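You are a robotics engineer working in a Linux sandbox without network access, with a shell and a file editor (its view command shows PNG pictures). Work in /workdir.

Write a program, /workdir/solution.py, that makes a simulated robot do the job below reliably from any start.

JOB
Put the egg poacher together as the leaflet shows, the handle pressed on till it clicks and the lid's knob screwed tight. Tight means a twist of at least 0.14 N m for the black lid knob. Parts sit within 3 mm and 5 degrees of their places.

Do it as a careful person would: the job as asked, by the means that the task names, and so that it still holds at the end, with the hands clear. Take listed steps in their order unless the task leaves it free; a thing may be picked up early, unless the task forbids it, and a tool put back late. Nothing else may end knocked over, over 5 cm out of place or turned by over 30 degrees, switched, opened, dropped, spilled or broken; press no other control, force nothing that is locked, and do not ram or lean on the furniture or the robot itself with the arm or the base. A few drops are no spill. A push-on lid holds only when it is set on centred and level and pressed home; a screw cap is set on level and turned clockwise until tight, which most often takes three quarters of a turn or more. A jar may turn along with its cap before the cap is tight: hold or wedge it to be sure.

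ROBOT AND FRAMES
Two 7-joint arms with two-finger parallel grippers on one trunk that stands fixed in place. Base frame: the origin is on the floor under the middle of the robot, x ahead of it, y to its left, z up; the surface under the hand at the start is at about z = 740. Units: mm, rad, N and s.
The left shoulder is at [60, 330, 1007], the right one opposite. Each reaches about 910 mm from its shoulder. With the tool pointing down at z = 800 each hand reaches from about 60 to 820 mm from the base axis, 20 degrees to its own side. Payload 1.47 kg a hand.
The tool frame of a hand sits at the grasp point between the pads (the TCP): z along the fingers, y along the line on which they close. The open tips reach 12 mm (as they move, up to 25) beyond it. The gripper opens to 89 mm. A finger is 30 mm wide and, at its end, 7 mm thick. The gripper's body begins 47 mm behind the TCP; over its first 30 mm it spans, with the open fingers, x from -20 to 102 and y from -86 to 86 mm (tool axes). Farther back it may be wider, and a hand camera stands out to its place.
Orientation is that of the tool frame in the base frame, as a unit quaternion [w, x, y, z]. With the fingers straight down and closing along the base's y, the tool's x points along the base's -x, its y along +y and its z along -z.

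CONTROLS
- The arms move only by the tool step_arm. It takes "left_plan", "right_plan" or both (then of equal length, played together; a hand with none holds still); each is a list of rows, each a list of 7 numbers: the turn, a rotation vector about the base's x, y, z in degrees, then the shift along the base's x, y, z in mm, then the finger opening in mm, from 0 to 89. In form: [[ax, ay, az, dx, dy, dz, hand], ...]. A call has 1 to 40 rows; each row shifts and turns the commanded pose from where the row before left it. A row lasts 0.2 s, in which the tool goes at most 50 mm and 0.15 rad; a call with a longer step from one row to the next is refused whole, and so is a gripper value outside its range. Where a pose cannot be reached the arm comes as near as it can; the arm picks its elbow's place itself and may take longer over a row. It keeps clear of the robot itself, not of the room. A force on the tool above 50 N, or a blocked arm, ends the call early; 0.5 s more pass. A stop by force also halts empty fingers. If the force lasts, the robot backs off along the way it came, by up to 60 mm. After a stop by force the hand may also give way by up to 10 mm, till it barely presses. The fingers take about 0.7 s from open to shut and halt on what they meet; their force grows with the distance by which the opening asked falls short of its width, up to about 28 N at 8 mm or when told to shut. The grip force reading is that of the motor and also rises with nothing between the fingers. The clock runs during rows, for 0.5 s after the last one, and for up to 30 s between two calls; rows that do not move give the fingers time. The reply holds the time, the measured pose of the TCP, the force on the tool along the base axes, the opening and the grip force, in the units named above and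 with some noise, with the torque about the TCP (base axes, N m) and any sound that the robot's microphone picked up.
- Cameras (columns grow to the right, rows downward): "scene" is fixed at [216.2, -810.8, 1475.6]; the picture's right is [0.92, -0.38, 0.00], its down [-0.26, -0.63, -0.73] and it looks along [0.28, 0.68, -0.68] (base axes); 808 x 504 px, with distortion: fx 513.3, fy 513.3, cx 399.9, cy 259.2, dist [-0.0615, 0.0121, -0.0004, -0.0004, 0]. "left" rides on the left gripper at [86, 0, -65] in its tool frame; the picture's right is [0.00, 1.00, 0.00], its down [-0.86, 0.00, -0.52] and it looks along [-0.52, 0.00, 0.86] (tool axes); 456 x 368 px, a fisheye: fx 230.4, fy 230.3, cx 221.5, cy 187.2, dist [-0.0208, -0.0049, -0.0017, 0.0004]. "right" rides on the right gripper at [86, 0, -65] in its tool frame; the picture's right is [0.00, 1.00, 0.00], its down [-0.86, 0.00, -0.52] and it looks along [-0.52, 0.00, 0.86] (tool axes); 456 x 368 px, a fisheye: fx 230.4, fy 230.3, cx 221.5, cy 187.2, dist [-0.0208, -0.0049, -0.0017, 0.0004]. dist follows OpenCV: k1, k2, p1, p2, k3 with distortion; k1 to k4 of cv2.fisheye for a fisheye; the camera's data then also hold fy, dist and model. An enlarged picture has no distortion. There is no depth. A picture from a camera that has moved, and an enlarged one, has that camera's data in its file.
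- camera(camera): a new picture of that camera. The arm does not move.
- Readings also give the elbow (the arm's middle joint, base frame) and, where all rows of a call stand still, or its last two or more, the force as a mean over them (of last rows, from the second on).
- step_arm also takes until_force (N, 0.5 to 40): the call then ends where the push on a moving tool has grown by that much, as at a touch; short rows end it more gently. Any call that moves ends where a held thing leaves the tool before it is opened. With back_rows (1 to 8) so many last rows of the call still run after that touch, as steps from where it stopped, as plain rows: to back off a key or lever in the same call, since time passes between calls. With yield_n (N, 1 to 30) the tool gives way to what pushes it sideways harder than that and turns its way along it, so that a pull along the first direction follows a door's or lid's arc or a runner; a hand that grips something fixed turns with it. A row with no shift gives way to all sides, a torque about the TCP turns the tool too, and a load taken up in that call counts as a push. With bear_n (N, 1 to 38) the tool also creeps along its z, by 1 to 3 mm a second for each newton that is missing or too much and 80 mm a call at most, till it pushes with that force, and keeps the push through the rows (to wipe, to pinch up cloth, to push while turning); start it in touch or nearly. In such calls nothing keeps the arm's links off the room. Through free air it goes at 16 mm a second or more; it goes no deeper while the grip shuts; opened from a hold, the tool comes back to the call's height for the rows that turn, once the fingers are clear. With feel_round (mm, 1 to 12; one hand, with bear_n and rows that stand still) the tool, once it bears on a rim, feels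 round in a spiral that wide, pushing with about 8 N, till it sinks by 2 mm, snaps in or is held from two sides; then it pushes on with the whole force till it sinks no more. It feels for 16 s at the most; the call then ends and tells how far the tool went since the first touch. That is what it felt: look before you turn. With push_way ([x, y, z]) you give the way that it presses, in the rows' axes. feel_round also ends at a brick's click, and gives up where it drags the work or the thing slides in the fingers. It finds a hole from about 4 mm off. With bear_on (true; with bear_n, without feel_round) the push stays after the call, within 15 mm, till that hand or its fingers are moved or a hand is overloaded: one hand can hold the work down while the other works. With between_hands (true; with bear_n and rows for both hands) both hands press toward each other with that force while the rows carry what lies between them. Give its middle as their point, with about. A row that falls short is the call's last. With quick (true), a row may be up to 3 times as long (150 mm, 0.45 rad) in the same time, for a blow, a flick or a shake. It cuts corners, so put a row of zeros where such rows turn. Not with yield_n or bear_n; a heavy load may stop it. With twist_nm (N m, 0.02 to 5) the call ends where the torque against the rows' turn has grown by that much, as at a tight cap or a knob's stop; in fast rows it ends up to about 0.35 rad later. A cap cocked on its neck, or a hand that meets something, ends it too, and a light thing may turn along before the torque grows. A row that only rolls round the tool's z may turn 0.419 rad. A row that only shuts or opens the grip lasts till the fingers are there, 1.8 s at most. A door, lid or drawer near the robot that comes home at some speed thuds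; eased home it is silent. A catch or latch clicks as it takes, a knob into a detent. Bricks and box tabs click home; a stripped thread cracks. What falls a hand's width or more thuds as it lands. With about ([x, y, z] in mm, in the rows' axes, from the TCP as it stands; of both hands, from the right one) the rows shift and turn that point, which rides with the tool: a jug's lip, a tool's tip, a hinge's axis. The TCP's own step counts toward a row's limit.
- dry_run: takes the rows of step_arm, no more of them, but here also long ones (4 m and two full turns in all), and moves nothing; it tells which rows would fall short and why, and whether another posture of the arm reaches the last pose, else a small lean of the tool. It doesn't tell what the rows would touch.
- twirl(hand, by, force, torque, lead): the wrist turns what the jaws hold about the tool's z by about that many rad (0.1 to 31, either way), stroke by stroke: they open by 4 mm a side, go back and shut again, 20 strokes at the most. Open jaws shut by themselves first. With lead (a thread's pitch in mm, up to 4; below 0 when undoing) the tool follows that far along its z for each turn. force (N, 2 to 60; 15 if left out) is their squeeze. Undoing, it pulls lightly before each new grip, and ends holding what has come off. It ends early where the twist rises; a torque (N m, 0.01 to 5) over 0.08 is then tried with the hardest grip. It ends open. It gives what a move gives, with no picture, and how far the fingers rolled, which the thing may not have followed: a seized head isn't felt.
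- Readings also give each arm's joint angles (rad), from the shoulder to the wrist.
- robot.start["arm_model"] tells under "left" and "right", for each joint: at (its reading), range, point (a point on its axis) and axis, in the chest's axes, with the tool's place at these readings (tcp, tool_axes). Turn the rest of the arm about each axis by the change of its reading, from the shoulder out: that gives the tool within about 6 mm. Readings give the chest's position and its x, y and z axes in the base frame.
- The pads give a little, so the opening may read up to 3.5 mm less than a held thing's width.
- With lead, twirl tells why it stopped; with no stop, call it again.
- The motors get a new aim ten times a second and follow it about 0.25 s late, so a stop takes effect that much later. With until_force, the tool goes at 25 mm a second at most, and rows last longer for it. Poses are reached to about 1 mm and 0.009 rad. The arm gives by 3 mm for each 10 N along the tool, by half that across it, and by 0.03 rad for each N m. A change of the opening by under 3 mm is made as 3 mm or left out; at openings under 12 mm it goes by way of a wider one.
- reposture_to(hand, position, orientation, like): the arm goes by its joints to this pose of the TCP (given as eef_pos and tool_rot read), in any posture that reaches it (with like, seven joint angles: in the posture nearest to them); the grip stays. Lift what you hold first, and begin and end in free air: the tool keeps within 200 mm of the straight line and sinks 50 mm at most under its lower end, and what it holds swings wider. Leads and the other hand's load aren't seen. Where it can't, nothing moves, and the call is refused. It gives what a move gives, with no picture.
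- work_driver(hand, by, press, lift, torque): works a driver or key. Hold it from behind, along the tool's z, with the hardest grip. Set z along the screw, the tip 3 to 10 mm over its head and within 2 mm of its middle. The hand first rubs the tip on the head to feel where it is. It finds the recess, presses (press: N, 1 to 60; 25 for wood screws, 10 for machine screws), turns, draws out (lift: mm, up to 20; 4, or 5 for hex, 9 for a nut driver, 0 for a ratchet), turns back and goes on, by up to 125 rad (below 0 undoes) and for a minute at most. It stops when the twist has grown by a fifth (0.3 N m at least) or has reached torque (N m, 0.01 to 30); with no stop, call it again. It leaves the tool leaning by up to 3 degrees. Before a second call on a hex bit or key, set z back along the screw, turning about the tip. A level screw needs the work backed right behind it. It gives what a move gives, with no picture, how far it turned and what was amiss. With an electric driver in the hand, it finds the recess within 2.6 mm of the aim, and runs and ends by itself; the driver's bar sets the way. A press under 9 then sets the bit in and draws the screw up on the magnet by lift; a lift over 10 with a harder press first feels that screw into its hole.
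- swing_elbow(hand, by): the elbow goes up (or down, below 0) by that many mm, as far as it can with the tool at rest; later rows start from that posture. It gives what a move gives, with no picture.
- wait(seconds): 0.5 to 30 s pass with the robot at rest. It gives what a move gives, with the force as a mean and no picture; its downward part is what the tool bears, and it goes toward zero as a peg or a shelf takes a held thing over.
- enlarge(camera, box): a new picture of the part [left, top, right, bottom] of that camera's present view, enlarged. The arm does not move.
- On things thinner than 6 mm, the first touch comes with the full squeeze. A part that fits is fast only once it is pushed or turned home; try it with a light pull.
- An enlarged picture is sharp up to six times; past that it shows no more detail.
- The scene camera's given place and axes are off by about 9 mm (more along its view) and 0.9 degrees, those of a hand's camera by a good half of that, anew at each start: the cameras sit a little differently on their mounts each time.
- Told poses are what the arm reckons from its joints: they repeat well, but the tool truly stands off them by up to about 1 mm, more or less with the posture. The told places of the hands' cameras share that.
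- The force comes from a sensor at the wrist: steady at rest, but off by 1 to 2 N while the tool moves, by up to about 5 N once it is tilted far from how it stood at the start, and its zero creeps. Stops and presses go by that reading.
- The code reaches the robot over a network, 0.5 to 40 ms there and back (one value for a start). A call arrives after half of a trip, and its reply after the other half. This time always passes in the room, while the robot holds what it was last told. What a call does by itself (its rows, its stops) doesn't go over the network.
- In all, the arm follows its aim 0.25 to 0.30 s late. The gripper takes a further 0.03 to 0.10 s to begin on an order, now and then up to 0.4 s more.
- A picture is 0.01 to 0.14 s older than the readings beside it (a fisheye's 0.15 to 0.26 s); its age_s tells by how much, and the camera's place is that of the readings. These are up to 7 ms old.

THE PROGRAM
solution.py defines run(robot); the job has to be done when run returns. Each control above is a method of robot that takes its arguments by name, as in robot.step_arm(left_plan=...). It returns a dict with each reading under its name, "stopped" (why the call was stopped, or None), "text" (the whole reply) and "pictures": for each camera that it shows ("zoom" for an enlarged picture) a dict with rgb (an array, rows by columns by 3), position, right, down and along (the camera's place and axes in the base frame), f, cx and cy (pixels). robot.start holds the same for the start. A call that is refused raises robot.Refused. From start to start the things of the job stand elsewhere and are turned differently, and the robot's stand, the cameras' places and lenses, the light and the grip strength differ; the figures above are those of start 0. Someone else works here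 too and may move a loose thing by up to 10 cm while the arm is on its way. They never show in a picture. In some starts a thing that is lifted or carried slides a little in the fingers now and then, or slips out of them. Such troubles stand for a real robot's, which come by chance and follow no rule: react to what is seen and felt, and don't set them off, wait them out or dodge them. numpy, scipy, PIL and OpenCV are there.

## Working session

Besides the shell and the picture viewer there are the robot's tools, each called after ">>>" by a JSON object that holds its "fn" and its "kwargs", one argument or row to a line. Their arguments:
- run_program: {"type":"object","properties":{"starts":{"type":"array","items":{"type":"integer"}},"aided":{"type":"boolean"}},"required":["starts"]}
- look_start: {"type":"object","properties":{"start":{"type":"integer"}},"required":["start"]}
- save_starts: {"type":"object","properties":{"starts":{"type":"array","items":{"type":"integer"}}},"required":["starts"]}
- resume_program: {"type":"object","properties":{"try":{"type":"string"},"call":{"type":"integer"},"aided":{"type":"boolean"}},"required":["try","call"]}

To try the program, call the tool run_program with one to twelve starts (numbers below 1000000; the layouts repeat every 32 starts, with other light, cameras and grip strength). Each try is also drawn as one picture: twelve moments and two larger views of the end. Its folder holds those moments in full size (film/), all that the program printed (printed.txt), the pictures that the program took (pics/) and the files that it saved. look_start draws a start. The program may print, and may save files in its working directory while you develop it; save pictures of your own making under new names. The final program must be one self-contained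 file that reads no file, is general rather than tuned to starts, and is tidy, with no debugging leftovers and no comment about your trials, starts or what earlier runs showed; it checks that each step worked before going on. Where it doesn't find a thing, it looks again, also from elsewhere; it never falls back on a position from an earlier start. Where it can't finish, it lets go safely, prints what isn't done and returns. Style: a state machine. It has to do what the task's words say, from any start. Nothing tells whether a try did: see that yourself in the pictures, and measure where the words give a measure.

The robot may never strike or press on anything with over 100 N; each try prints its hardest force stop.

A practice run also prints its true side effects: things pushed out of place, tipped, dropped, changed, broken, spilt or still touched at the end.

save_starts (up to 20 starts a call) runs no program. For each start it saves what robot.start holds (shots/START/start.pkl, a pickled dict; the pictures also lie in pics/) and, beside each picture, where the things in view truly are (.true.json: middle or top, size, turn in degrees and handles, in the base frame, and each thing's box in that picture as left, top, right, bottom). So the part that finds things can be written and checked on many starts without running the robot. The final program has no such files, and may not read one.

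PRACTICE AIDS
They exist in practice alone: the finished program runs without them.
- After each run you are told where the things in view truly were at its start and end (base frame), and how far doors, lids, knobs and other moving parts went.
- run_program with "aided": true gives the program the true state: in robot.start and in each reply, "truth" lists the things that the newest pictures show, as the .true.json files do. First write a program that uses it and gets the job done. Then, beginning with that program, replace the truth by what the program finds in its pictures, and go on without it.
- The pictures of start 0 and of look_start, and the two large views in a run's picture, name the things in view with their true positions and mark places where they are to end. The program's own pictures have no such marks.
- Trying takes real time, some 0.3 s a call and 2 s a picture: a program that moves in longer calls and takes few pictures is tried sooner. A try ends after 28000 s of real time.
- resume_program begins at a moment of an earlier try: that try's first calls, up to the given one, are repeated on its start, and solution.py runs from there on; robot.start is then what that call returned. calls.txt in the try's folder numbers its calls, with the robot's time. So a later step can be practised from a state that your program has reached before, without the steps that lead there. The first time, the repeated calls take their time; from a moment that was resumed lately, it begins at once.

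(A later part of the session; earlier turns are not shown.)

```bash
cd /workdir; cat src/a_geometry.py src/b_vision.py
```

```text
"""Puts the egg poacher together: handle, rack, four cups, lid and knob.

Lengths are in mm, angles in degrees, forces in N. A pose is a 4x4 matrix, in the base frame
unless said otherwise. Parts are found with the hand cameras: first roughly, on a map of the
table, then exactly, by fitting their outlines in close pictures.
"""
from collections import Counter
from contextlib import suppress
from dataclasses import dataclass, field, replace
from enum import Enum, auto
from functools import lru_cache
from itertools import product

import cv2
import numpy as np
from scipy.ndimage import gaussian_filter1d, map_coordinates, maximum_filter1d
from scipy.spatial.transform import Rotation


class Trouble(Exception):
    """A step did not go as it should."""


# ---------------------------------------------------------------------------------- poses

def pose_of(position=(0, 0, 0), turn=(0, 0, 0)):
    """The pose with this position and rotation vector."""
    pose = np.eye(4)
    pose[:3, :3] = cv2.Rodrigues(np.radians(np.asarray(turn, float)))[0]
    pose[:3, 3] = position
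    return pose


def upright(x=0, y=0, z=0, yaw=0):
    return pose_of((x, y, z), (0, 0, yaw))


def shifted(pose, x=0, y=0, z=0):
    return pose_of((x, y, z)) @ pose


def apply(pose, points):
    return np.asarray(points, float) @ pose[:3, :3].T + pose[:3, 3]


def inverse(pose):
    return np.linalg.inv(pose)


def yaw_of(pose):
    return np.degrees(np.arctan2(pose[1, 0], pose[0, 0]))


def tilt_of(pose):
    return np.degrees(np.arccos(np.clip(abs(pose[2, 2]), 0, 1)))


def turn_between(start, goal):
    return Rotation.from_matrix(goal[:3, :3] @ start[:3, :3].T).as_rotvec(degrees=True)


def apart(a, b):
    """The distance and the angle between two poses."""
    return np.linalg.norm(a[:3, 3] - b[:3, 3]), np.linalg.norm(turn_between(a, b))


def heading(angle):
    return np.array([np.cos(np.radians(angle)), np.sin(np.radians(angle))])


def bearing(vector):
    return np.degrees(np.arctan2(vector[1], vector[0]))


def wrap(angle, period=360):
    return (angle + period / 2) % period - period / 2


# --------------------------------------------------------------------------------- shapes

@dataclass
class Solid:
    """A convex piece of a part, and how its outline shows in a picture."""
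    points: np.ndarray
    edge: str           # a key of EDGE_STRENGTH
    layer: int = 0      # it hides the outlines of its own layer and of lower ones
    opaque: bool = True

    def moved(self, pose, layer):
        return replace(self, points=apply(pose, self.points), layer=layer)


def lathe(*profile, centre=(0, 0), count=72):
    """Points on rings, each given as (radius, height)."""
    x, y = heading(np.arange(count) * 360 / count)
    return np.vstack([np.column_stack([centre[0] + r * x, centre[1] + r * y, np.full(count, z)])
                      for r, z in profile])


def bar(ends, widths, heights, corners=(0, 0)):
    """Points on a bar along x, with a width and a corner radius at each end."""
    points = []
    for x, width, radius, way in zip(ends, widths, corners, (-1, 1)):
        for (c, s), side, z in product(heading(np.linspace(0, 90, 5)).T, (-1, 1), heights):
            points.append((x + way * radius * (c - 1), side * (width / 2 + radius * (s - 1)), z))
    return np.array(points)


@dataclass(eq=False)
class Kind:
    """A kind of part. Its origin lies at its foot; x points along its bracket, tail or tab."""
    name: str
    solids: list
    blocks: list        # the room it takes: (from x, to x, radius, top)
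    symmetry: float     # the turn after which it looks the same; 0 if it is round
    count: int = 1
    width: float = 0        # between the fingers
    grip_z: float = 0       # height at which the fingers hold it
    tip_z: float = 0        # height of the fingertips then
    floor_z: float = 0      # the lowest that a corner of a leaning finger may come
    opening: float = 0      # of the fingers before and after the grip
    pitches: tuple = ()     # leans of the hand with which it can be seated, or tipped up

    # A part that has fallen over is a kind of its own.
    tipping: float = 0      # the turn about y that helps it up
    original: "Kind" = None
    rest: np.ndarray = field(default_factory=pose_of)       # the pose of the original in it

    @property
    def points(self):
        return np.vstack([solid.points for solid in self.solids])

    @property
    def middle(self):
        return self.points.min(0) / 2 + self.points.max(0) / 2

    @property
    def shell(self):
        """The solids that show when it lies any way round."""
        return [replace(solid, edge="black", layer=0) for solid in self.solids if solid.opaque]

    def fallen(self, tilt, roll=0, grip=None, **changes):
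        """The same part on the table, its x axis raised by tilt, with the origin under the grip."""
        turn = pose_of(turn=(roll, 0, 0)) @ pose_of(turn=(0, -tilt, 0))
        turn = turn @ pose_of(-np.array(grip or (0, 0, self.grip_z)))
        points = apply(turn, self.points)
        (back, _, bottom), (front, radius, top) = points.min(0), points.max(0)
        rest = shifted(turn, z=-bottom)
        solids = [solid.moved(rest, 0) for solid in self.shell]
        blocks = [(back + radius, front - radius, radius + 4, z) for z in np.linspace(0, top - bottom, 3)]
        return replace(self, solids=solids, blocks=blocks, symmetry=360, original=self, rest=rest,
                       grip_z=-bottom, tip_z=max(2, -bottom - 10), floor_z=1.5,
                       **{"tipping": min(tilt, 85), "pitches": (-10, -20), **changes})


TABLE_Z = 740.0
PAN_RADIUS, PAN_RIM, PAN_FLOOR = 101.5, 64, 4.5
LUG_RADIUS, BRACKET_TOP, LUG_TOP = 130, 50, 62.5
HANDLE_TOP, HANDLE_MIDDLE, HOLE_CIRCLE, LID_BOSS, STUD_TOP = 18, 68.7, 54.1, 42, 53.5
RACK_SEAT, CUP_SEAT, LID_SEAT, CUP_FLANGE = 41, 20, 57, 26.5
HOLE_BEARINGS = (45, 135, 225, 315)
PAN_HULL = lathe((PAN_RADIUS, PAN_RIM), (85, 0))

PAN = Kind("pan", [
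    Solid(lathe((PAN_RADIUS, PAN_RIM), count=144), "steel", layer=1),
    Solid(bar((100, 148.6), (26, 26), [BRACKET_TOP - 0.3]), "steel"),
], [(0, 0, PAN_RADIUS, PAN_RIM), (100, 136, 14, LUG_TOP)], 360)

HANDLE = Kind("handle", [
    Solid(bar((-17.95, 22.05), (26, 26), (0, HANDLE_TOP), (5, 5)), "black"),
    Solid(bar((20, 110.6), (21, 28), (0, HANDLE_TOP)), "black"),
    Solid(bar((110.6, 155.4), (28, 24.5), (0, HANDLE_TOP), (0, 5)), "black"),
], [(-6, 143, 15, HANDLE_TOP)], 360,
    width=26, grip_z=10, tip_z=3.5, floor_z=2, opening=56, pitches=(0, 8, -8, 16, -16, 24))

RACK = Kind("rack", [
    Solid(lathe((94.6, 2), count=144), "steel", opaque=False),
    *[Solid(lathe((32.3, 2), centre=HOLE_CIRCLE * heading(a)), "hole", opaque=False) for a in HOLE_BEARINGS],
    Solid(lathe((8, 2), (8, 30), (6, 32), count=36), "dark", layer=1),
], [(0, 0, 94.6, 2), (0, 0, 8, 32)], 90,
    width=16, grip_z=18, tip_z=6, floor_z=4.5, opening=46, pitches=(0, 8, -8, 16))

CUP = Kind("cup", [
    Solid(lathe((36, 25), (36, 27)), "black"),
    Solid(lathe((19, 0.5), (22.8, 3), (26.8, 9), (30.15, 17), (31.5, 25)), "black"),
    Solid(lathe((30, 27)), "dark", layer=1, opaque=False),
    Solid(np.array([(x, side * y, z) for x in (32.5, 35) for side in (-1, 1)
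                    for y, z in ((9, 27), (9, 40.3), (8.1, 42.4), (6, 43.3))]), "tab", layer=2),
], [(0, 0, 36, 43.3)], 360, count=4,
    width=72, grip_z=26, tip_z=20, floor_z=9, opening=89, pitches=(0, 8, -8))

LID = Kind("lid", [
    Solid(lathe((102.1, 9.4), count=144), "steel", opaque=False),
    Solid(lathe((12.5, LID_BOSS), count=48), "steel", opaque=False),
], [(0, 0, 102.1, 12), (0, 0, 60, 30), (0, 0, 13, STUD_TOP)], 0,
    width=26, grip_z=37, tip_z=31.5, floor_z=30.5, opening=56, pitches=(0, 8, -8, 14))

KNOB = Kind("knob", [
    Solid(lathe((12.5, 0), (12.5, 12), count=48), "black"),
    Solid(lathe((12.5, 12), (19, 18), (19, 25.6), (18.1, 27.1), (16, 28), count=48), "black"),
], [(0, 0, 19, 28)], 0,
    width=38, grip_z=22, tip_z=12, floor_z=4, opening=66, pitches=(0,))

PARTS = (LID, RACK, HANDLE, CUP, KNOB)
BLACK = (HANDLE, CUP, KNOB)

# A handle on its back or edge is first stood on its head, and then laid down the right way.
ON_HEAD = HANDLE.fallen(90, grip=(138, 0, 25), tipping=90, pitches=(-45, -38, -52))
FALLEN = {
    HANDLE: [ON_HEAD, *[HANDLE.fallen(180, roll, (138, 0, 9), width=width, tipping=90, pitches=(45, 38, 52))
                        for roll, width in ((0, 26), (90, 18), (-90, 18))]],
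    CUP: [CUP.fallen(166)],
    KNOB: [KNOB.fallen(70), KNOB.fallen(180)],
}

LEAFLET_HALF, LEAFLET_LEAN, LEAFLET_TOP, LEAFLET_DEPTH = 210, 32, 270, 190


def resting(kind, pose):
    """A part at any pose, as the kind, upright or fallen over, that lies most level there."""
    kind, pose = kind.original or kind, pose @ kind.rest
    spins = [0] if kind is HANDLE else range(0, 360, 4)
    options = [(other, pose @ upright(yaw=spin) @ inverse(other.rest))
               for other, spin in product(FALLEN.get(kind, ()), spins)]
    return max([(kind, pose), *options], key=lambda option: option[1][2, 2])


def fingertip(opening):
    """How far the fingertips reach beyond the TCP; they swing on 55 mm links."""
    return np.sqrt(55 ** 2 - (opening / 2 - 9.035) ** 2) - 29.74


def gripper_boxes(opening):
    """The gripper as boxes in the tool frame: ((x, x), (y, y), (z, z))."""
    tip, inner = fingertip(opening), opening / 2
    boxes = [((-20, 20), (-55, 55), (-77, -47))]
    for side in (-1, 1):
        boxes += [((-15, 15), (side * inner, side * (inner + 7)), (tip - 15, tip)),
                  ((-16, 16), (side * inner, side * (inner + 14)), (tip - 55, tip - 15)),
                  ((-19, 19), (side * inner, side * (inner + 26)), (-50, tip - 36)),
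                  ((-19, 19), (side * inner / 2, side * min(inner + 48, 86)), (-70, tip - 53))]
    return boxes


@lru_cache
def gripper_points(opening):
    """Points all over the gripper, its camera and the wrist, in the tool frame."""
    boxes = gripper_boxes(opening) + [((66, 104), (-22, 22), (-90, -46)),
                                      ((-40, 60), (-60, 60), (-150, -85)),
                                      ((-80, 50), (-50, 50), (-250, -150))]
    return np.array([point for box in boxes for point in product(
        *[np.linspace(a, b, 2 + int(abs(b - a) // 25)) for a, b in box])])


# ------------------------------------------------------------------------------- pictures

def outline(points, eye, step):
    """Evenly spaced points on the outline of a convex solid, and the way it runs there."""
    rays = points - eye
    middle = rays.mean(0) / np.linalg.norm(rays.mean(0))
    across = np.linalg.svd(middle[None])[2][1:]
    if np.dot(np.cross(*across), middle) < 0:
        across = across[::-1]
    flat = rays @ across.T / np.maximum(rays @ middle, 1)[:, None]
    corners = points[cv2.convexHull(flat.astype(np.float32), returnPoints=False)[:, 0]]
    sides = np.roll(corners, -1, 0) - corners
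    lengths = np.linalg.norm(sides, axis=1) + 1e-9
    ends = np.cumsum(lengths)
    along = np.arange(step / 2, ends[-1], step)
    side = np.searchsorted(ends, along)
    ways = sides[side] / lengths[side, None]
    return corners[side] + ways * (along - ends[side] + lengths[side])[:, None], ways


class Camera:
    """What has been learnt about one hand's camera."""

    def __init__(self):
        self.mount = np.eye(4)      # its true pose in the frame that it is told to have
        self.calibrated = False


class View:
    """One picture of a hand's camera, with the geometry to read it."""

    def __init__(self, picture, camera, tool, opening):
        self.camera, self.tool = camera, tool
        rgb = np.asarray(picture["rgb"], np.float32)
        self.channels = {"light": rgb.mean(2),
                         "green": rgb[..., 1] - (rgb[..., 0] + rgb[..., 2]) / 2}
        u, _, vt = np.linalg.svd(np.array([picture[k] for k in ("right", "down", "along")]).T)
        self.told = pose_of(picture["position"])
        self.told[:3, :3] = u @ vt
        self.focal = np.array([picture["f"], picture.get("fy", picture["f"])], float)
        self.centre = np.array([picture["cx"], picture["cy"]], float)
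        self.fisheye = picture["dist"] if picture.get("model") == "fisheye" else None
        self.clear = np.zeros(rgb.shape[:2], np.uint8)
        self.clear[4:-4, 4:-4] = 1
        if self.fisheye is not None:
            rows, columns = np.indices(self.clear.shape)
            self.clear[np.hypot(columns - self.centre[0], rows - self.centre[1])
                       > 1.02 * self.focal[0]] = 0
        for box in gripper_boxes(opening):
            self.hide(apply(tool, list(product(*box))), 2 if camera.calibrated else 7)

    @property
    def eye(self):
        return (self.told @ self.camera.mount)[:3, 3]

    def pixels(self, points, mount=None):
        frame = self.told @ (self.camera.mount if mount is None else mount)
        local = (points - frame[:3, 3]) @ frame[:3, :3]
        if self.fisheye is None:
            scale = 1 / np.maximum(local[..., 2], 1)
        else:
            radius = np.hypot(local[..., 0], local[..., 1]) + 1e-9
            angle = np.arctan2(radius, local[..., 2])
            bend = np.polyval([*self.fisheye[::-1], 1], np.minimum(angle, 1.3) ** 2)
            scale = angle * bend / radius
        return self.centre + self.focal * local[..., :2] * scale[..., None]

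    def silhouette(self, points, margin=0):
        """The mask of the pixels that a convex solid covers."""
        mask = np.zeros_like(self.clear)
        border = np.clip(self.pixels(outline(points, self.eye, 1.5)[0]), -5000, 5000)
        polygon = [np.round(border * 8).astype(np.int32)]
        cv2.fillPoly(mask, polygon, 1, shift=3)
        width = 2 + 2 * margin * self.focal[0] / np.linalg.norm(points.mean(0) - self.eye)
        cv2.polylines(mask, polygon, True, 1, int(width), shift=3)
        return mask

    def hide(self, points, margin):
        """Leaves what a convex solid covers out of all later measurements."""
        self.clear &= 1 - self.silhouette(points, margin)


def lookup(mask, pixels):
    return map_coordinates(mask, [pixels[:, 1], pixels[:, 0]], order=0) > 0


# -------------------------------------------------------------------------- outline fitting

EDGE_CONTRAST = {"light": 0.2, "green": 0.04}   # slope of a clear edge, per pixel and brightness
EDGE_STRENGTH = {       # from the rise of both channels on the way out of a solid
    "steel": lambda light, green: green,
    "hole": lambda light, green: -green,
    "dark": lambda light, green: 1.5 * light,
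    "black": lambda light, green: light + green / 2,
    "tab": lambda light, green: 1.5 * abs(light) + green / 2,
    "any": lambda light, green: np.maximum(1.5 * abs(light), abs(green)),
}
FAINTEST_EDGE, SLOT_DARKNESS = 0.3, 0.25


class Edges:
    """Points on a part's outline in one view, and the edge strength across it at each."""

    def __init__(self, view, solids, pose, reach):
< truncated lines 359-467 >
...anges @ slopes, step * 0.6)
    best = np.zeros(6)
    best[free] = changes[score.argmax()]
    return best


def fit_outline(views, solids, pose, ranges, spread, pivot=np.eye(4)):
    """Fits a part's pose to the views: a sweep over ranges, then least squares on the edges."""
    change = sweep(views, solids, pose, ranges, pivot) if np.any(ranges) else np.zeros(6)
    for reach in (2.5, 1.2, 0.6):
        edges = [Edges(view, solids, nudged(pose, change, pivot), reach) for view in views]
        peaks = [each.peaks() for each in edges]

        def misses(values):
            trial = nudged(pose, values, pivot)
            return np.concatenate([(each.offsets(trial) - offset)[found]
                                   for each, (offset, found) in zip(edges, peaks)])

        change = solve(misses, spread, change, reach / 2 + 0.2)
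    pose = nudged(pose, change, pivot)
    matched = sum((found & (abs(each.offsets(pose) - offset) < 0.35 + 0.8 / each.scale)).sum()
                  for each, (offset, found) in zip(edges, peaks))
    return Fit(pose, int(matched), sum(len(each.points) for each in edges))


def fit_standing(views, solids, pose, reach, turn=0, pivot=np.eye(4)):
    """Fits a part that stands upright at a known height, within a reach and a turn of the pose."""
    fit = fit_outline(views, solids, pose, (reach, reach, 0, 0, 0, turn * (turn > 3)),
                      (reach + 1, reach + 1, 1, 0, 0, turn), pivot)
    fit.pose[2, 3] = pose[2, 3]
    return fit


def leaning(kind, tilt, way, raised=0):
    """The pose of a part that leans one way, its lowest point raised this far over the origin."""
    pose = upright(yaw=way) @ pose_of(turn=(0, tilt, 0))
    return shifted(pose, z=raised - apply(pose, kind.points)[:, 2].min())


def on_any_ground(solids):
    """The solids as they show where the green table may not be behind them."""
    return [replace(solid, edge="any") if solid.edge in ("steel", "hole") else solid for solid in solids]


def fit_leaning(views, kind, pose):
    """Fits a rack or lid that may lie at any slant: first by its rim, then as a whole."""
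    for reach in (16, 8, 4):
        pose = fit_outline(views, kind.solids[:1], pose, (reach, reach, reach, reach / 2, reach / 2, 0),
                           (20, 20, 20, 10, 10, 0)).pose
    return fit_outline(views, on_any_ground(kind.solids), pose,
                       (0, 0, 0, 0, 0, kind.symmetry / 2), (3, 3, 3, 2, 2, 45))


def fit_tumbled(views, kind, guess):
    """Fits a handle, cup or knob that may lie any way round: first its axis, then its turn about that."""
    if kind is HANDLE:
        pivot, spins = pose_of(kind.middle, (0, 90, 0)), range(0, 180, 30)
        axes = [guess @ pivot @ pose_of((0, 0, along), (end, 0, 0)) for along in (-36, 0, 36) for end in (0, 180)]
        ranges = np.array([12, 8, 20, 6, 12, 0])
    else:
        pivot, spins = pose_of(kind.middle), range(0, 360, 30) if kind is CUP else [0]
        axes = [upright(*apply(guess, kind.middle), way) @ pose_of(turn=(0, tilt, 0))
                for tilt in range(0, 181, 30) for way in range(0, 360, 45 if tilt % 180 else 360)]
        ranges = np.array([12, 12, 12, 15, 15, 0])

    def fit(pose, ranges):
        solids = kind.solids if pose[2, 2] > 0.4 else kind.shell
        return fit_outline(views, solids[:-1] if kind is CUP and not ranges[5] else solids, pose, ranges,
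                           (20, 20, 20, 15, 15, ranges[5]), pivot)

    fits = sorted((fit(axis @ inverse(pivot), ranges) for axis in axes), key=lambda each: -each.quality)
    pose = best_fit(fit(each.pose, ranges / 2) for each in fits[:4]).pose
    return best_fit(fit(nudged(pose, (0, 0, 0, 0, 0, spin), pivot), (3, 3, 0, 0, 0, 15 * bool(kind.symmetry)))
                    for spin in spins)


def find_slot(views, pose):
    """The handle's pose, rolled over if its dark slot shows on the other face."""
    def darkness(pose):
        seen = []
        for view in views:
            eye = apply(inverse(pose), view.eye)
            pixels = view.pixels(apply(pose, list(product((-4, 0, 4), (-1, 0, 1, -9, 9), [0]))))
            if eye[2] < -0.25 * np.linalg.norm(eye) and lookup(view.clear, pixels).all():
                light = map_coordinates(view.channels["light"], pixels.T[::-1], order=1).reshape(3, 5) + 5
                seen.append(1 - light[:, :3].mean() / np.median(light[:, 3:]))
        return max(seen, default=SLOT_DARKNESS)

    find_slot.last = [round(float(darkness(p)), 2) for p in (pose, pose @ pose_of((0, 0, HANDLE_TOP), (180, 0, 0)))]
    return max(pose, pose @ pose_of((0, 0, HANDLE_TOP), (180, 0, 0)), key=darkness)


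def best_fit(fits):
    return max(fits, key=lambda fit: fit.quality)


def likeliest(first, *others):
    """The first fit, unless another one is clearly better."""
    best = best_fit(others)
    return best if best.quality > first.quality + 0.05 else first


def find_tab(view, pose):
    """The cup's pose, turned to where its tab shows beyond its flange."""
    flange, tab = CUP.solids[0], replace(CUP.solids[-1], edge="black", layer=0)

    def support(yaw):
        edges = Edges(view, [flange, tab], pose @ upright(yaw=yaw), 0.8)
        edges.strength[edges.solid == 0] = 0
        return edges.support(np.zeros((1, len(edges.points))), 0.8)[0]

    return pose @ upright(yaw=max(range(0, 360, 3), key=support))


def calibrate(views, kind, pose):
    """Finds how the camera sits on its mount, from views of one part from several sides.

    Gives the share of the outline that is then matched in the worst view.
    """
    camera = views[0].camera
    fits = [fit_outline([view], kind.solids, pose, (24, 24, 12, 0, 0, 0),
                        (30, 30, 15, 1, 1, 10 if kind.symmetry else 0)) for view in views]
    poses, mount = [each.pose for each in fits], camera.mount
    spread = [30, 30, 1, 0.1, 0.1, 10 if kind.symmetry else 0, 8, 8, 8, 1.5, 1.5, 1.5]
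    values = np.zeros(12)
    for reach, tolerance in ((1.2, 20), (2.5, 1), (1.2, 0.5), (0.8, 0.4)):
        edges = [Edges(view, kind.solids, seen, reach) for view, seen in zip(views, poses)]
        peaks = [each.peaks() for each in edges]

        def misses(trial):
            part, lens = pose @ pose_of(trial[:3], trial[3:6]), mount @ pose_of(trial[6:9], trial[9:])
            return np.concatenate([(each.offsets(part, lens) - offset)[found]
                                   for each, (offset, found) in zip(edges, peaks)])

        values = solve(misses, np.multiply(spread, max(1, tolerance)), values, tolerance)
        camera.mount = mount @ pose_of(values[6:9], values[9:])
        poses = [pose @ pose_of(values[:3], values[3:6])] * len(views)
    matched = [(found & (abs(each.offsets(poses[0]) - offset) < 0.8)).mean()
               for each, (offset, found) in zip(edges, peaks)]
    return min(matched)


# ------------------------------------------------------------------------------ table map

CELL = 2.5
MAP_X, MAP_Y = np.meshgrid(np.arange(100, 1200, CELL), np.arange(-850, 850, CELL), indexing="ij")


def ring(low, high):
    return lambda u, v: (np.hypot(u, v) >= low) & (np.hypot(u, v) <= high)


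def holes(radius):
    offset = HOLE_CIRCLE / np.sqrt(2)
    return lambda u, v: np.hypot(abs(u) - offset, abs(v) - offset) < radius


def shaft(margin):
    return lambda u, v: (abs(u) < 86 + margin) & (abs(v) < 12 + margin)


PATTERNS = {    # height, half size, where the part is, where bare table is, turns to try
    PAN: (PAN_RIM, 120, ring(85, 100), ring(104, 118)),
    LID: (10, 120, ring(93, 101), lambda u, v: ring(60, 86)(u, v) | ring(107, 118)(u, v)),
    RACK: (2, 110, lambda u, v: ring(14, 93)(u, v) & ~holes(34)(u, v),
           lambda u, v: holes(29)(u, v) | ring(98, 108)(u, v), range(0, 90, 5)),
    HANDLE: (10, 110, shaft(0), lambda u, v: shaft(18)(u, v) & ~shaft(6)(u, v), range(0, 180, 4)),
    CUP: (24, 55, ring(0, 34), ring(39, 52)),
    KNOB: (20, 35, ring(0, 17), ring(23, 34)),
}


class TableMap:
    """Wide views of the table, laid over each other on level planes, to find things roughly."""

    def __init__(self, views):
        self.views = views
        self.clear = [view.clear.copy() for view in views]
        self.covered, self.black = zip(*map(self.classify, views))
        bare = cv2.morphologyEx((self.layer(0, unseen=1) < 0.4).astype(np.uint8),
                                cv2.MORPH_OPEN, np.ones((9, 9), np.uint8))
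        rows, columns = (np.flatnonzero(counts > 250 / CELL) for counts in (bare.sum(1), bare.sum(0)))
        if not len(rows) or not len(columns):
            raise Trouble("the table is not in view")
        self.corners = np.array([(MAP_X[rows[end], 0], MAP_Y[0, columns[end]]) for end in (0, -1)])
        self.on_table = np.zeros_like(bare)
        self.on_table[rows[0] + 4:rows[-1] - 3, columns[0] + 4:columns[-1] - 3] = 1

    def classify(self, view):
        """For each pixel, how unlike the green table it looks, and how black."""
        light, green = (cv2.GaussianBlur(view.channels[name], (0, 0), 0.8) for name in ("light", "green"))
        green = green / (light + 10)
        pixels = self.place(view, 0)[0][::4, ::4].reshape(-1, 2)
        pixels = pixels[lookup(view.clear, pixels)].astype(int)
        greens, lights = green[pixels[:, 1], pixels[:, 0]], light[pixels[:, 1], pixels[:, 0]]
        greenest = greens > np.percentile(greens, 70)
        light = light / np.median(lights[greenest])
        grey = (np.median(greens[greenest]) - green - 0.055) / 0.06
        covered = np.clip(np.maximum((0.5 - light) / 0.15, grey), 0, 1)
        return covered, covered * np.clip((0.75 - light) / 0.15, 0, 1)

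    def place(self, view, height):
        """Where the cells at a height lie in a view, and how well it sees them."""
        cells = np.dstack([MAP_X, MAP_Y, np.full_like(MAP_X, TABLE_Z + height)])
        rays = view.eye - cells
        weights = 1e4 * rays[..., 2] ** 2 / (rays ** 2).sum(2) ** 2
        return view.pixels(cells).astype(np.float32), weights

    def layer(self, height, unseen=0, black=False):
        """How surely something, or something black, covers each cell of the plane at that height."""
        total, weight = 1e-6 * unseen, 1e-6
        for view, clear, covered in zip(self.views, self.clear, self.black if black else self.covered):
            pixels, weights = self.place(view, height)
            weights = weights * cv2.remap(clear, pixels, None, cv2.INTER_NEAREST)
            total = total + weights * cv2.remap(covered, pixels, None, cv2.INTER_LINEAR)
            weight = weight + weights
        return (total / weight).astype(np.float32)

    def erase(self, points, margin=5):
        """Takes a thing that has been found out of the views."""
        for view, clear in zip(self.views, self.clear):
            clear &= 1 - view.silhouette(points, margin)

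    def match(self, layer, size, inside, outside, yaws=(0,)):
        """The best place for a pattern, and its score: the cover inside less that outside."""
        cells = np.arange(-(size // CELL), size // CELL + 1) * CELL
        best = -1, None
        for yaw in yaws:
            (c, s), x, y = heading(yaw), cells[:, None], cells[None, :]
            u, v = c * x + s * y, c * y - s * x
            plus, minus = inside(u, v), outside(u, v)
            score = cv2.filter2D(layer, -1, (plus / plus.sum() - minus / minus.sum()).astype(np.float32))
            cell = np.unravel_index((score * self.on_table).argmax(), score.shape)
            if score[cell] > best[0]:
                best = score[cell], upright(MAP_X[cell], MAP_Y[cell], TABLE_Z, yaw)
        return best

    def find_leaflet(self):
        """The pose of the middle of the leaflet's lower edge, x pointing into it."""
        score, pose = self.match(
            self.layer(0) * self.on_table, 250, lambda u, v: (abs(u - 30) < 30) & (abs(v) < LEAFLET_HALF),
            lambda u, v: (abs(u) < 30) & (abs(v) < LEAFLET_HALF + 30) & ((u < 0) | (abs(v) > LEAFLET_HALF)),
            range(-44, 45, 2))
        if score < 0.55:
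            return None
        top = LEAFLET_TOP * np.tan(np.radians(LEAFLET_LEAN))
        self.erase(apply(pose, [(x, side * LEAFLET_HALF, z) for side in (-1, 1)
                                for x, z in ((0, 0), (top, LEAFLET_TOP), (LEAFLET_DEPTH, 0))]), 12)
        return pose

    def find(self, kind):
        """The pose of the clearest part of this kind that is not found yet, or None."""
        height, *pattern = PATTERNS[kind]
        score, pose = self.match(np.maximum(self.layer(height), 1 - self.on_table), *pattern)
        if score < {LID: 0.3, PAN: 0.4}.get(kind, 0.6):
            return None
        if kind is PAN:
            pose = pose @ upright(yaw=self.bracket_yaw(pose))
            self.erase(apply(pose, PAN_HULL))
        if kind is HANDLE:
            pose = pose @ upright(-HANDLE_MIDDLE)
        if kind is CUP:
            self.erase(apply(pose, lathe((36, 43), (36, 25), (22, 0))))
        for solid in kind.solids:
            self.erase(apply(pose, solid.points))
        return pose

    def find_astray(self, kind):
        """The pose of a part that lies askew or on top of something, found by its outline, or None."""
        for view, clear in zip(self.views, self.clear):
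            table = self.place(view, 0)[0][self.on_table > 0].astype(np.int32)
            clear &= cv2.fillConvexPoly(0 * clear, cv2.convexHull(table), 1)
        layers = [self.layer(height, black=kind in BLACK)[::2, ::2] for height in range(0, 220, 10)]

        def cover(points):
            cells = np.round(points / (2 * CELL, 2 * CELL, 10)).astype(int)
            return sum(np.roll(layers[z], (-x, -y), (0, 1)) for x, y, z in cells) / len(cells)

        best = 0.15, None
        for tilt, way, raised in product(range(1, 41, 6), range(0, 360, 6 if kind is HANDLE else 20),
                                         (0, 20, 40, PAN_RIM)):
            pose = leaning(kind, tilt, way, raised)
            rim, ways = outline(apply(pose, kind.points), np.array([0, 0, 1e4]), np.ptp(kind.points) / 10)
            outward = np.cross([0, 0, 1], ways)
            score = (cover(rim - 4 * outward) - cover(rim + 8 * outward)) * self.on_table[::2, ::2]
            cell = np.unravel_index(score.argmax(), score.shape)
            if score[cell] > best[0]:
                best = score[cell], shifted(pose, MAP_X[::2, ::2][cell], MAP_Y[::2, ::2][cell], TABLE_Z)
        self.score = best[0]
        return best[1]

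    def bracket_yaw(self, pose):
        """The way in which a narrow thing sticks out from the pan's rim."""
        layer = self.layer(BRACKET_TOP)

        def mean(yaw, offsets):
            cells = apply(pose @ upright(yaw=yaw), list(product(range(112, 146, 3), offsets, [0])))
            return map_coordinates(layer, ((cells[:, :2] - [MAP_X[0, 0], MAP_Y[0, 0]]) / CELL).T, order=1).mean()

        return max(range(360), key=lambda yaw: mean(yaw, (-10, -5, 0, 5, 10)) - mean(yaw, (-22, -17, 17, 22)))
```

```bash
cd /workdir; sed -n 100,220p src/b_vision.py
```

```text
FAINTEST_EDGE, SLOT_DARKNESS = 0.3, 0.25


class Edges:
    """Points on a part's outline in one view, and the edge strength across it at each."""

    def __init__(self, view, solids, pose, reach):
        self.view = view
        placed = [apply(pose, solid.points) for solid in solids]
        masks = [view.silhouette(points, 0.3) if solid.opaque else None
                 for solid, points in zip(solids, placed)]
        samples = []
        for index, solid in enumerate(solids):
            points, ways = outline(placed[index], view.eye, 0.5 + np.ptp(solid.points, axis=0).max() / 50)
            free = view.clear.copy()
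            for other, mask in enumerate(masks):
                if other != index and mask is not None and solids[other].layer >= solid.layer:
                    free &= 1 - mask
            seen = lookup(free, view.pixels(points))
            samples.append((points[seen], ways[seen], np.full(seen.sum(), index)))
        points, ways, self.solid = (np.concatenate(column) for column in zip(*samples))
        self.points = apply(inverse(pose), points)
        self.pixels = view.pixels(points)
        along = view.pixels(points + 0.1 * ways) - self.pixels
        along /= np.linalg.norm(along, axis=1, keepdims=True) + 1e-12
        self.normals = np.column_stack([along[:, 1], -along[:, 0]])
        self.scale = view.focal[0] / np.linalg.norm(points - view.eye, axis=1)     # pixels a mm
        self.half = int(2 * (reach * self.scale.max(initial=0) + 1.5))
        self.strength = self.profiles(solids, along)

    def profiles(self, solids, along):
        """The edge strength along each normal, in steps of half a pixel."""
        steps = np.arange(-self.half - 6, self.half + 7) / 2
        grid = (self.pixels[:, None, None] + steps[:, None, None] * self.normals[:, None, None]
                + np.arange(-1.5, 2)[:, None] * along[:, None, None])

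        samples = {name: map_coordinates(channel, [grid[..., 1], grid[..., 0]], order=1, mode="nearest").mean(2)
                   for name, channel in self.view.channels.items()}
        level = samples["light"].mean(1, keepdims=True) + 20
        light, green = (2 * gaussian_filter1d(samples[name], 2, axis=1, order=1) / level / contrast
                        for name, contrast in EDGE_CONTRAST.items())
        strength = np.zeros_like(light)
        for index, solid in enumerate(solids):
            rows = self.solid == index
            strength[rows] = EDGE_STRENGTH[solid.edge](light[rows], green[rows])
        return strength[:, 6:-6]

    def offsets(self, pose, mount=None):
        """How far each point moves along its normal if the part has this pose."""
        moved = self.view.pixels(apply(pose, self.points), mount) - self.pixels
        return (moved * self.normals).sum(1) / self.scale

    def peaks(self):
        """The offset of the strongest edge on each normal, and whether there is one."""
        best = self.strength[:, 1:-1].argmax(1) + 1
        before, top, after = (self.strength[np.arange(len(best)), best + k] for k in (-1, 0, 1))
        between = np.clip(0.5 * (before - after) / np.minimum(before - 2 * top + after, -1e-6), -1, 1)
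        found = (top > FAINTEST_EDGE) & (top >= before) & (top >= after)
        return (best + between - self.half) / 2 / self.scale, found

    def support(self, offsets, slack):
        """For each row of offsets, the sum of the edge strength within slack of them."""
        if not len(self.points):
            return np.zeros(len(offsets))
        near = maximum_filter1d(self.strength, 1 + 2 * int(2 * slack * self.scale.mean()), axis=1)
        near = np.tanh(np.maximum(near, 0) ** 2 * 2)
        index = np.clip(np.round(2 * offsets * self.scale).astype(int) + self.half, 0, 2 * self.half)
        return near[np.arange(len(self.points)), index].sum(1)


@dataclass
class Fit:
    pose: np.ndarray
    matched: int        # outline points that lie on an edge in the pictures
    visible: int

    @property
    def quality(self):
        return self.matched / max(self.visible, 20)


def nudged(pose, change, pivot):
    """The pose after a shift and a turn, given in a frame that rides with it."""
    return pose @ pivot @ pose_of(change[:3], change[3:6]) @ inverse(pivot)


def solve(misses, spread, start, tolerance):
    """Robust least squares; spread tells how far each unknown may stray from zero."""
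    free = np.flatnonzero(spread)
    values = np.array(start, float)
    for _ in range(6):
        miss = misses(values)
        slopes = np.column_stack([(misses(values + 0.01 * np.eye(len(values))[k]) - miss) / 0.01
                                  for k in free])
        weights = 1 / (1 + (miss / tolerance) ** 2) ** 2 / tolerance ** 2 / 8
        prior = 1 / np.asarray(spread, float)[free] ** 2
        values[free] -= np.linalg.solve(slopes.T @ (slopes * weights[:, None]) + np.diag(prior),
                                        slopes.T @ (miss * weights) + prior * values[free])
    return values


def sweep(views, solids, pose, ranges, pivot):
    """Tries all changes within ranges (three shifts, three turns) for the best outline."""
    free = np.flatnonzero(ranges)
    size = max(np.linalg.norm(apply(inverse(pivot), solid.points), axis=1).max() for solid in solids)
    levers = np.array([1, 1, 1, *[np.radians(size)] * 3])
    extents = np.asarray(ranges) * levers
    step = max(0.6, (np.prod(2 * extents[free]) / 5000) ** (1 / len(free)))
    counts = np.ceil(extents[free] / step).astype(int)
    changes = np.array(list(product(*[np.linspace(-ranges[k], ranges[k], 2 * count + 1)
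                                      for k, count in zip(free, counts)])))
    score = np.zeros(len(changes))
    for view in views:
        edges = Edges(view, solids, pose, np.linalg.norm(extents))
        slopes = np.array([edges.offsets(nudged(pose, np.eye(6)[k], pivot)) for k in free])
        score += edges.support(changes @ slopes, step * 0.6)
    best = np.zeros(6)
    best[free] = changes[score.argmax()]
    return best
```

```bash
cd /workdir; cat src/c_hand.py src/d_scene.py src/e_motion.py
```

```text
# ---------------------------------------------------------------------------------- hands

FINGERS_DOWN = np.diag([1.0, -1.0, -1.0, 1.0])
EYE_IN_TOOL = np.array([86.0, 0.0, -65.0])
UPPER_ARM, FOREARM, FOREARM_DROOP, WRIST_OFFSET, WRIST_BEHIND_TCP = 298, 351, 13, 76, 247
LONGEST_STRETCH, WIDEST_TWIST, ROW_TURN = 640, 162, 8
USUAL_POSTURE = (0, -5, 0, 120, 0, 72, 0)


def tool_pose(position, facing, pitch=0):
    """Fingers down, the camera on the side of `facing`; pitch swings the fingers to that side."""
    return upright(*position, facing) @ FINGERS_DOWN @ pose_of(turn=(0, pitch, 0))


class Hand:
    """One arm with its gripper and camera."""

    def __init__(self, robot, name, readings):
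        self.robot, self.name, self.readings = robot, name, readings
        self.side = 1 if name == "left" else -1
        self.shoulder = np.array([60, 330 * self.side, 1007])
        self.home = self.join([470, 370 * self.side, 1030, 0, 0, 0, 0])
        self.camera = Camera()
        self.asked_opening = 89
        self.load = None        # the part in the fingers
        self.held = None        # its pose in the tool frame
        self.heard_snap = False

    def read(self, key):
        return np.array(self.readings[f"{self.name}_{key}"], float)

    @property
    def pose(self):
        w, x, y, z = self.read("tool_rot")
        pose = pose_of(self.read("eef_pos"))
        pose[:3, :3] = Rotation.from_quat([x, y, z, w]).as_matrix()
        return pose

    @property
    def opening(self):
        return float(self.read("opening"))

    def holds(self, width):
        """Whether the fingers squeeze a thing of about this width."""
        return self.read("grip_force") > 8 and abs(self.opening - width) < 5

    def lowest(self):
        """The height of the gripper's lowest point."""
        return apply(self.pose, gripper_points(round(self.opening)))[:, 2].min()

    # What the arm can reach.

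    def to_wrist(self, tool):
        """The way from the shoulder to the point of the tool's axis that lies at the wrist."""
        return tool[:3, 3] - WRIST_BEHIND_TCP * tool[:3, 2] - self.shoulder

    def stretch(self, tool):
        """How far the arm has to stretch from the shoulder to the wrist."""
        way = self.to_wrist(tool)
        along = way @ tool[:3, 2]
        return np.hypot(along, np.linalg.norm(way - along * tool[:3, 2]) - WRIST_OFFSET)

    def posture(self, tool):
        """How steeply the upper arm rises, and how far the tool is bent from the forearm."""
        way, stretch = self.to_wrist(tool), self.stretch(tool)
        ahead, aside, up = upright(yaw=bearing(way))[:3, :3].T @ tool[:3, 2]
        slope = np.arctan2(way[2] - WRIST_OFFSET * ahead, np.hypot(*way[:2]) + WRIST_OFFSET * up)
        at_shoulder, at_wrist = (np.arccos((near ** 2 + stretch ** 2 - far ** 2) / (2 * near * stretch))
                                 for near, far in ((UPPER_ARM, FOREARM), (FOREARM, UPPER_ARM)))
        bend = slope - at_wrist - np.arctan2(up, ahead) + abs(aside) / 2
        return np.degrees(slope + at_shoulder), np.degrees(bend) - FOREARM_DROOP

    def split(self, tool):
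        """Position, lean and twist. The twist is zero midway between the last joint's stops."""
        axis = np.array([tool[1, 2], -tool[0, 2], 0])
        lean = axis / (np.linalg.norm(axis) + 1e-12) * tilt_of(tool)
        facing = yaw_of(pose_of(turn=-lean) @ tool)
        return np.array([*tool[:3, 3], *lean, wrap(facing - bearing(self.to_wrist(tool)))])

    def join(self, values):
        leaning = pose_of(values[:3], values[3:6])
        azimuth = bearing(self.to_wrist(leaning @ FINGERS_DOWN))
        return leaning @ upright(yaw=azimuth + values[6]) @ FINGERS_DOWN

    def twist(self, tool):
        return self.split(tool)[6]

    def strain(self, tool):
        """The cost of a pose: zero at ease, infinite out of reach or across the other arm's way."""
        stretch = self.stretch(tool)
        if not 210 < stretch < LONGEST_STRETCH:
            return np.inf
        twist, (rise, bend) = abs(self.twist(tool)), self.posture(tool)
        across = tilt_of(tool) > 55 and self.side * (self.shoulder + self.to_wrist(tool))[1] < 0
        if twist > WIDEST_TWIST or bend < 14 or across:
            return np.inf
        return (max(0, stretch - 605) / 10 + max(0, twist - 120) / 15
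                + max(0, 24 - bend) / 4 + max(0, rise - 100) / 8)

    def within_reach(self, tool):
        """The pose, drawn toward the shoulder as far as the arm's length asks."""
        while self.stretch(tool) > LONGEST_STRETCH:
            way = self.to_wrist(tool)
            tool = shifted(tool, *(-4 * way / np.linalg.norm(way)))
        return tool

    # Moves.

    def call(self, control, **arguments):
        """Runs a control. True if a touch or a twist that was asked for ended it."""
        reply = getattr(self.robot, control)(**arguments)
        self.readings.update(reply)
        self.heard_snap |= "snap" in str(reply.get("heard"))
        if reply["stopped"] and "asked" not in reply["stopped"]:
            raise Trouble(reply["stopped"])
        return bool(reply["stopped"])

    def play(self, rows, **options):
        """Runs rows of turn and shift. True if a touch or a twist that was asked for ended them."""
        rows = [[*map(float, row), float(self.asked_opening)] for row in rows]
        return any(self.call("step_arm", **{f"{self.name}_plan": rows[first:first + 40]}, **options)
                   for first in range(0, len(rows), 40))

    def follow(self, poses, rest=0, **options):
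        poses = [self.pose, *poses]
        rows = [[*turn_between(a, b), *(b[:3, 3] - a[:3, 3])] for a, b in zip(poses, poses[1:])]
        return self.play(rows + [[0] * 6] * rest, **options)

    def path(self, goals, speed):
        """The poses, one for each row, on straight legs through the goals."""
        here, poses = self.split(self.pose), []
        last_joint = self.side * np.degrees(self.read("joint angles")[6])
        here[6] = last_joint + wrap(here[6] - last_joint)
        for goal in goals:
            there = self.split(goal)
            stop = max(172, abs(here[6]))
            there[6] = min(there[6], there[6] - 360, there[6] + 360,
                           key=lambda twist: abs(twist - here[6]) + 30 * max(0, abs(twist) - stop))
            count = 1 + int(max(np.linalg.norm(there[:3] - here[:3]) / speed, abs(there[6] - here[6]) / ROW_TURN))
            while True:
                leg = [self.join(values) for values in np.linspace(here, there, count + 1)]
                widest = max(apart(a, b)[1] for a, b in zip(leg, leg[1:]))
                if widest <= ROW_TURN:
                    break
                count = max(count + 1, int(count * widest / ROW_TURN))
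            poses += [self.within_reach(pose) for pose in leg[1:-1]] + leg[-1:]
            here = there
        return poses

    def move(self, *goals, speed=35):
        """Moves through free air and comes to rest."""
        for _ in range(2):
            poses = self.path(goals, speed)
            for first in range(0, len(poses), 12):
                self.raise_elbow()
                self.follow(poses[first:first + 12], rest=2 if first + 12 >= len(poses) else 0)
            distance, angle = apart(self.pose, goals[-1])
            if distance < 2.5 and angle < 1.5:
                return
            goals = goals[-1:]
        raise Trouble(f"the {self.name} hand did not get to its goal")

    def settle(self, goal):
        """Moves to a goal that is near, more exactly."""
        for _ in range(4):
            self.follow(self.path([goal], 10), rest=1)
            if apart(self.pose, goal)[0] < 0.3:
                return

    def raise_elbow(self):
        """Brings the elbow back up if it has wandered to the side, where the walls are."""
        elbow = (self.read("elbow") - self.shoulder)[:2]
        aside = abs(elbow @ heading(bearing(self.to_wrist(self.pose)) + 90))
        if aside > (35 if elbow[1] * self.side > 70 else 80):
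            self.call("swing_elbow", hand=self.name, by=100)

    @property
    def wound_up(self):
        """Whether the shoulder has turned so far that the arm may meet a joint's stop."""
        return abs(self.read("joint angles")[[0, 2]]).max() > np.radians(100)

    def unwind(self):
        """Takes the usual posture, with the hand at home."""
        x, y, z, w = Rotation.from_matrix(self.home[:3, :3]).as_quat().tolist()
        self.call("reposture_to", hand=self.name, position=self.home[:3, 3].tolist(),
                  orientation=[w, x, y, z], like=np.radians(USUAL_POSTURE).tolist())

    def lower(self, goal, beyond=0, force=4):
        """Sinks to the goal and beyond it, slowly at the end. True if it met something."""
        above = self.pose[2, 3] - goal[2, 3]
        heights = [*np.arange(above, 7, -4), *np.arange(min(above, 6), -beyond, -1), -beyond]
        return self.follow([shifted(goal, z=height) for height in heights], until_force=force)

    def rise(self, height, speed=10):
        self.follow(self.path([self.within_reach(shifted(self.pose, z=height))], speed))

    def grip(self, opening):
        if opening != self.asked_opening:
            self.asked_opening = opening
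            self.play([[0] * 6])

    # Pictures.

    def view(self, picture):
        return View(picture, self.camera, self.pose, self.opening)

    def look(self, points=None, margin=0):
        """A new picture; an enlarged one if the points with their margin fill a part of the view."""
        if points is not None:
            wide = self.view(self.lens())
            pixels = wide.pixels(points)
            pixels = pixels[(abs(pixels - wide.centre) < wide.centre).all(1)]
            pad = 6 + margin * wide.focal[0] / np.linalg.norm(points - wide.eye, axis=1).min()
            if len(pixels) and np.ptp(pixels, axis=0).max() + 2 * pad < 290:
                half = max(38, np.ptp(pixels, axis=0).max() / 2 + pad)
                middle = (pixels.min(0) + pixels.max(0)) / 2
                limit = np.array(wide.clear.shape[::-1]) - 1
                box = [*np.maximum(middle - half, 0), *np.minimum(middle + half, limit)]
                reply = self.robot.enlarge(camera=self.name, box=[int(edge) for edge in box])
                return self.view(reply["pictures"]["zoom"])
        return self.view(self.robot.camera(camera=self.name)["pictures"][self.name])

    def lens(self):
        """A picture like the first one, with the camera's place of now."""
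        first = self.robot.start["pictures"][self.name]
        right, down, along = [0, 1, 0], [-0.856, 0, -0.517], [-0.517, 0, 0.856]
        turn = self.pose[:3, :3]
        return {**first, "position": apply(self.pose, EYE_IN_TOOL),
                "right": turn @ right, "down": turn @ down, "along": turn @ along}


# ---------------------------------------------------------------------------------- scene

@dataclass(eq=False)
class Part:
    kind: Kind
    pose: np.ndarray
    doubtful: bool = False      # it may have fallen over, or lean on something

    @property
    def points(self):
        return apply(self.pose, self.kind.points)

    @property
    def middle(self):
        return self.points.min(0) / 2 + self.points.max(0) / 2

    @property
    def top(self):
        return max(start[2] for start, _, _ in self.blocks())

    @property
    def on_table(self):
        return self.pose[2, 3] < TABLE_Z + 10

    @property
    def lies_flat(self):
        return self.pose[2, 3] < TABLE_Z + 4 and tilt_of(self.pose) < 3

    def blocks(self):
        slope = np.hypot(*self.pose[:2, 2])
        return [(*apply(self.pose, [(start, 0, top), (end, 0, top)]) + (0, 0, radius * slope), radius)
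                for start, end, radius, top in self.kind.blocks]

    def gap(self, others):
        """The level distance to the nearest of other parts; below zero if one overhangs it."""
        return min([beside(np.linspace(start, end, 12), block).min() - radius
                    for start, end, radius in self.blocks()
                    for other in others for block in other.blocks()], default=np.inf)


def beside(points, block):
    """The level distance from each point to a block's side."""
    start, end, radius = block
    way, offsets = (end - start)[:2], points[:, :2] - start[:2]
    share = np.clip(offsets @ way / max(way @ way, 1e-9), 0, 1)
    return np.linalg.norm(offsets - share[:, None] * way, axis=1) - radius


SEATS = {       # where the parts belong, in the pan's frame
    HANDLE: [upright(LUG_RADIUS, 0, BRACKET_TOP)],
    RACK: [upright(z=RACK_SEAT, yaw=yaw) for yaw in range(0, 360, 90)],
    CUP: [upright(*HOLE_CIRCLE * heading(yaw), CUP_SEAT, yaw) for yaw in HOLE_BEARINGS],
    LID: [upright(z=LID_SEAT, yaw=yaw) for yaw in range(0, 360, 30)],
    KNOB: [upright(z=LID_SEAT + LID_BOSS, yaw=yaw) for yaw in range(0, 360, 30)],
}


class Scene:
    """Where things are believed to be."""

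    def __init__(self):
        self.corners = None     # of the table: the near right and the far left one
        self.leaflet = None
        self.pan = None
        self.loose = []
        self.seated = []        # parts on the pan, posed in the pan's frame
        self.failed_grips = []  # poses of the tool

    def assembly(self):
        if self.pan is None:
            return []
        return [self.pan] + [Part(part.kind, self.pan.pose @ part.pose) for part in self.seated]

    def others(self, part):
        return [other for other in self.loose if other is not part]

    def obstacles(self, part):
        """What the fingers must keep off when they take the part."""
        in_pan = np.linalg.norm(part.middle[:2] - self.pan.pose[:2, 3]) < PAN_RADIUS
        return self.others(part) + ([] if in_pan else self.assembly())

    def of(self, kind):
        return [part for part in self.loose if part.kind is kind]

    def unchecked(self):
        """The parts that lie on the pan but are not known to sit right."""
        return [part for part in self.loose if not part.on_table]

    def doubtful(self):
        return [part for part in self.loose if part.doubtful]

    def mounted(self, kind):
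        return next(part for part in self.assembly() if part.kind is kind)

    def missing(self, kind):
        """How many parts of the kind are not on the pan yet."""
        return kind.count - sum(part.kind is kind for part in self.seated)

    def lost(self, kind):
        return len(self.of(kind)) < self.missing(kind)

    def seats(self, kind):
        """The free places for a part of the kind."""
        return [self.pan.pose @ seat for seat in SEATS[kind] if not any(
            part.kind is kind and apart(part.pose, seat)[0] < 20 for part in self.seated)]

    def nearest_seat(self, part):
        return min(self.seats(part.kind), key=lambda seat: sum(apart(seat, part.pose) * np.array([10, 1])))

    def seat(self, part):
        self.loose.remove(part)
        self.seated.append(Part(part.kind, inverse(self.pan.pose) @ part.pose))

    def handle_room(self):
        """The handle as it will stick out from the pan."""
        return Part(HANDLE, self.pan.pose @ SEATS[HANDLE][0])

    def inside_table(self, points):
        low, high = self.corners
        return np.minimum(points[:, :2] - low, high - points[:, :2]).min(1)

    def from_walls(self, points):
        """Walls may stand at the table's far edge and at its sides."""
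        if self.corners is None:
            return np.full(len(points), np.inf)
        ahead = np.maximum(points, [self.corners[0, 0] + 300, -np.inf, -np.inf])
        return self.inside_table(ahead) + 20

    def from_leaflet(self, points):
        if self.leaflet is None:
            return np.full(len(points), np.inf)
        x, y, z = apply(inverse(self.leaflet), points).T
        c, s = heading(LEAFLET_LEAN)
        return np.max([abs(y) - LEAFLET_HALF, z * s - x * c, -x, z - LEAFLET_TOP], axis=0) - 6

    def clearance(self, points, parts=()):
        """How far the points stay from the parts, the leaflet and the walls."""
        gaps = [self.from_walls(points), self.from_leaflet(points)]
        gaps += [np.maximum(beside(points, block), points[:, 2] - block[0][2])
                 for part in parts for block in part.blocks()]
        return np.min(gaps)


# --------------------------------------------------------------------------------- travel

LOWEST_TRAVEL = TABLE_Z + 62


class Motion:
    """Takes one hand at a time over the table, clear of what stands on it."""

    def __init__(self, scene, hands):
        self.scene, self.hands = scene, hands

    def body(self, hand, tool):
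        """Points on the hand and its load, with the tool at this pose."""
        points = gripper_points(round(hand.opening))
        if hand.load:
            points = np.vstack([points, Part(hand.load.kind, hand.held).points[::3]])
        return apply(tool, points)

    def room(self, hand, tool):
        points = self.body(hand, tool)
        parts = self.scene.assembly() + self.scene.others(hand.load)
        return min(self.scene.clearance(points, parts), points[:, 2].min() - LOWEST_TRAVEL + 25)

    def lifted(self, hand, tool, height):
        return hand.within_reach(shifted(tool, z=max(0, height - self.body(hand, tool)[:, 2].min())))

    def cross(self, hand, goal):
        """Goes up, across and down, as low as is safe; by way of a nearer point if need be."""
        best = -np.inf, None
        for drawn_in, rise in product((0, 90, 180), (0, 25, 70, 100)):
            route = [self.lifted(hand, end, LOWEST_TRAVEL + rise) for end in (hand.pose, goal)]
            if drawn_in:
                route[1:1] = [shifted(end, x=-min(drawn_in, max(0, end[0, 3] - 480))) for end in route]
            across = hand.path(route, 30)[len(hand.path(route[:1], 30)):]
            room = min(self.room(hand, tool) for tool in across)
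            if room > best[0] + 2:
                best = room, route
            if room > 18:
                break
        if best[0] < min(0, self.room(hand, best[1][0]) - 2):
            raise Trouble(f"no free way for the {hand.name} hand")
        hand.move(*best[1], goal)

    def park(self, hand):
        if apart(hand.pose, hand.home)[0] > 5:
            self.cross(hand, hand.home)
        if hand.wound_up:
            hand.unwind()

    def travel(self, hand, goal):
        for other in self.hands:
            if other is not hand:
                self.park(other)
        if hand.wound_up and not hand.load:
            self.park(hand)
        self.cross(hand, goal)
```

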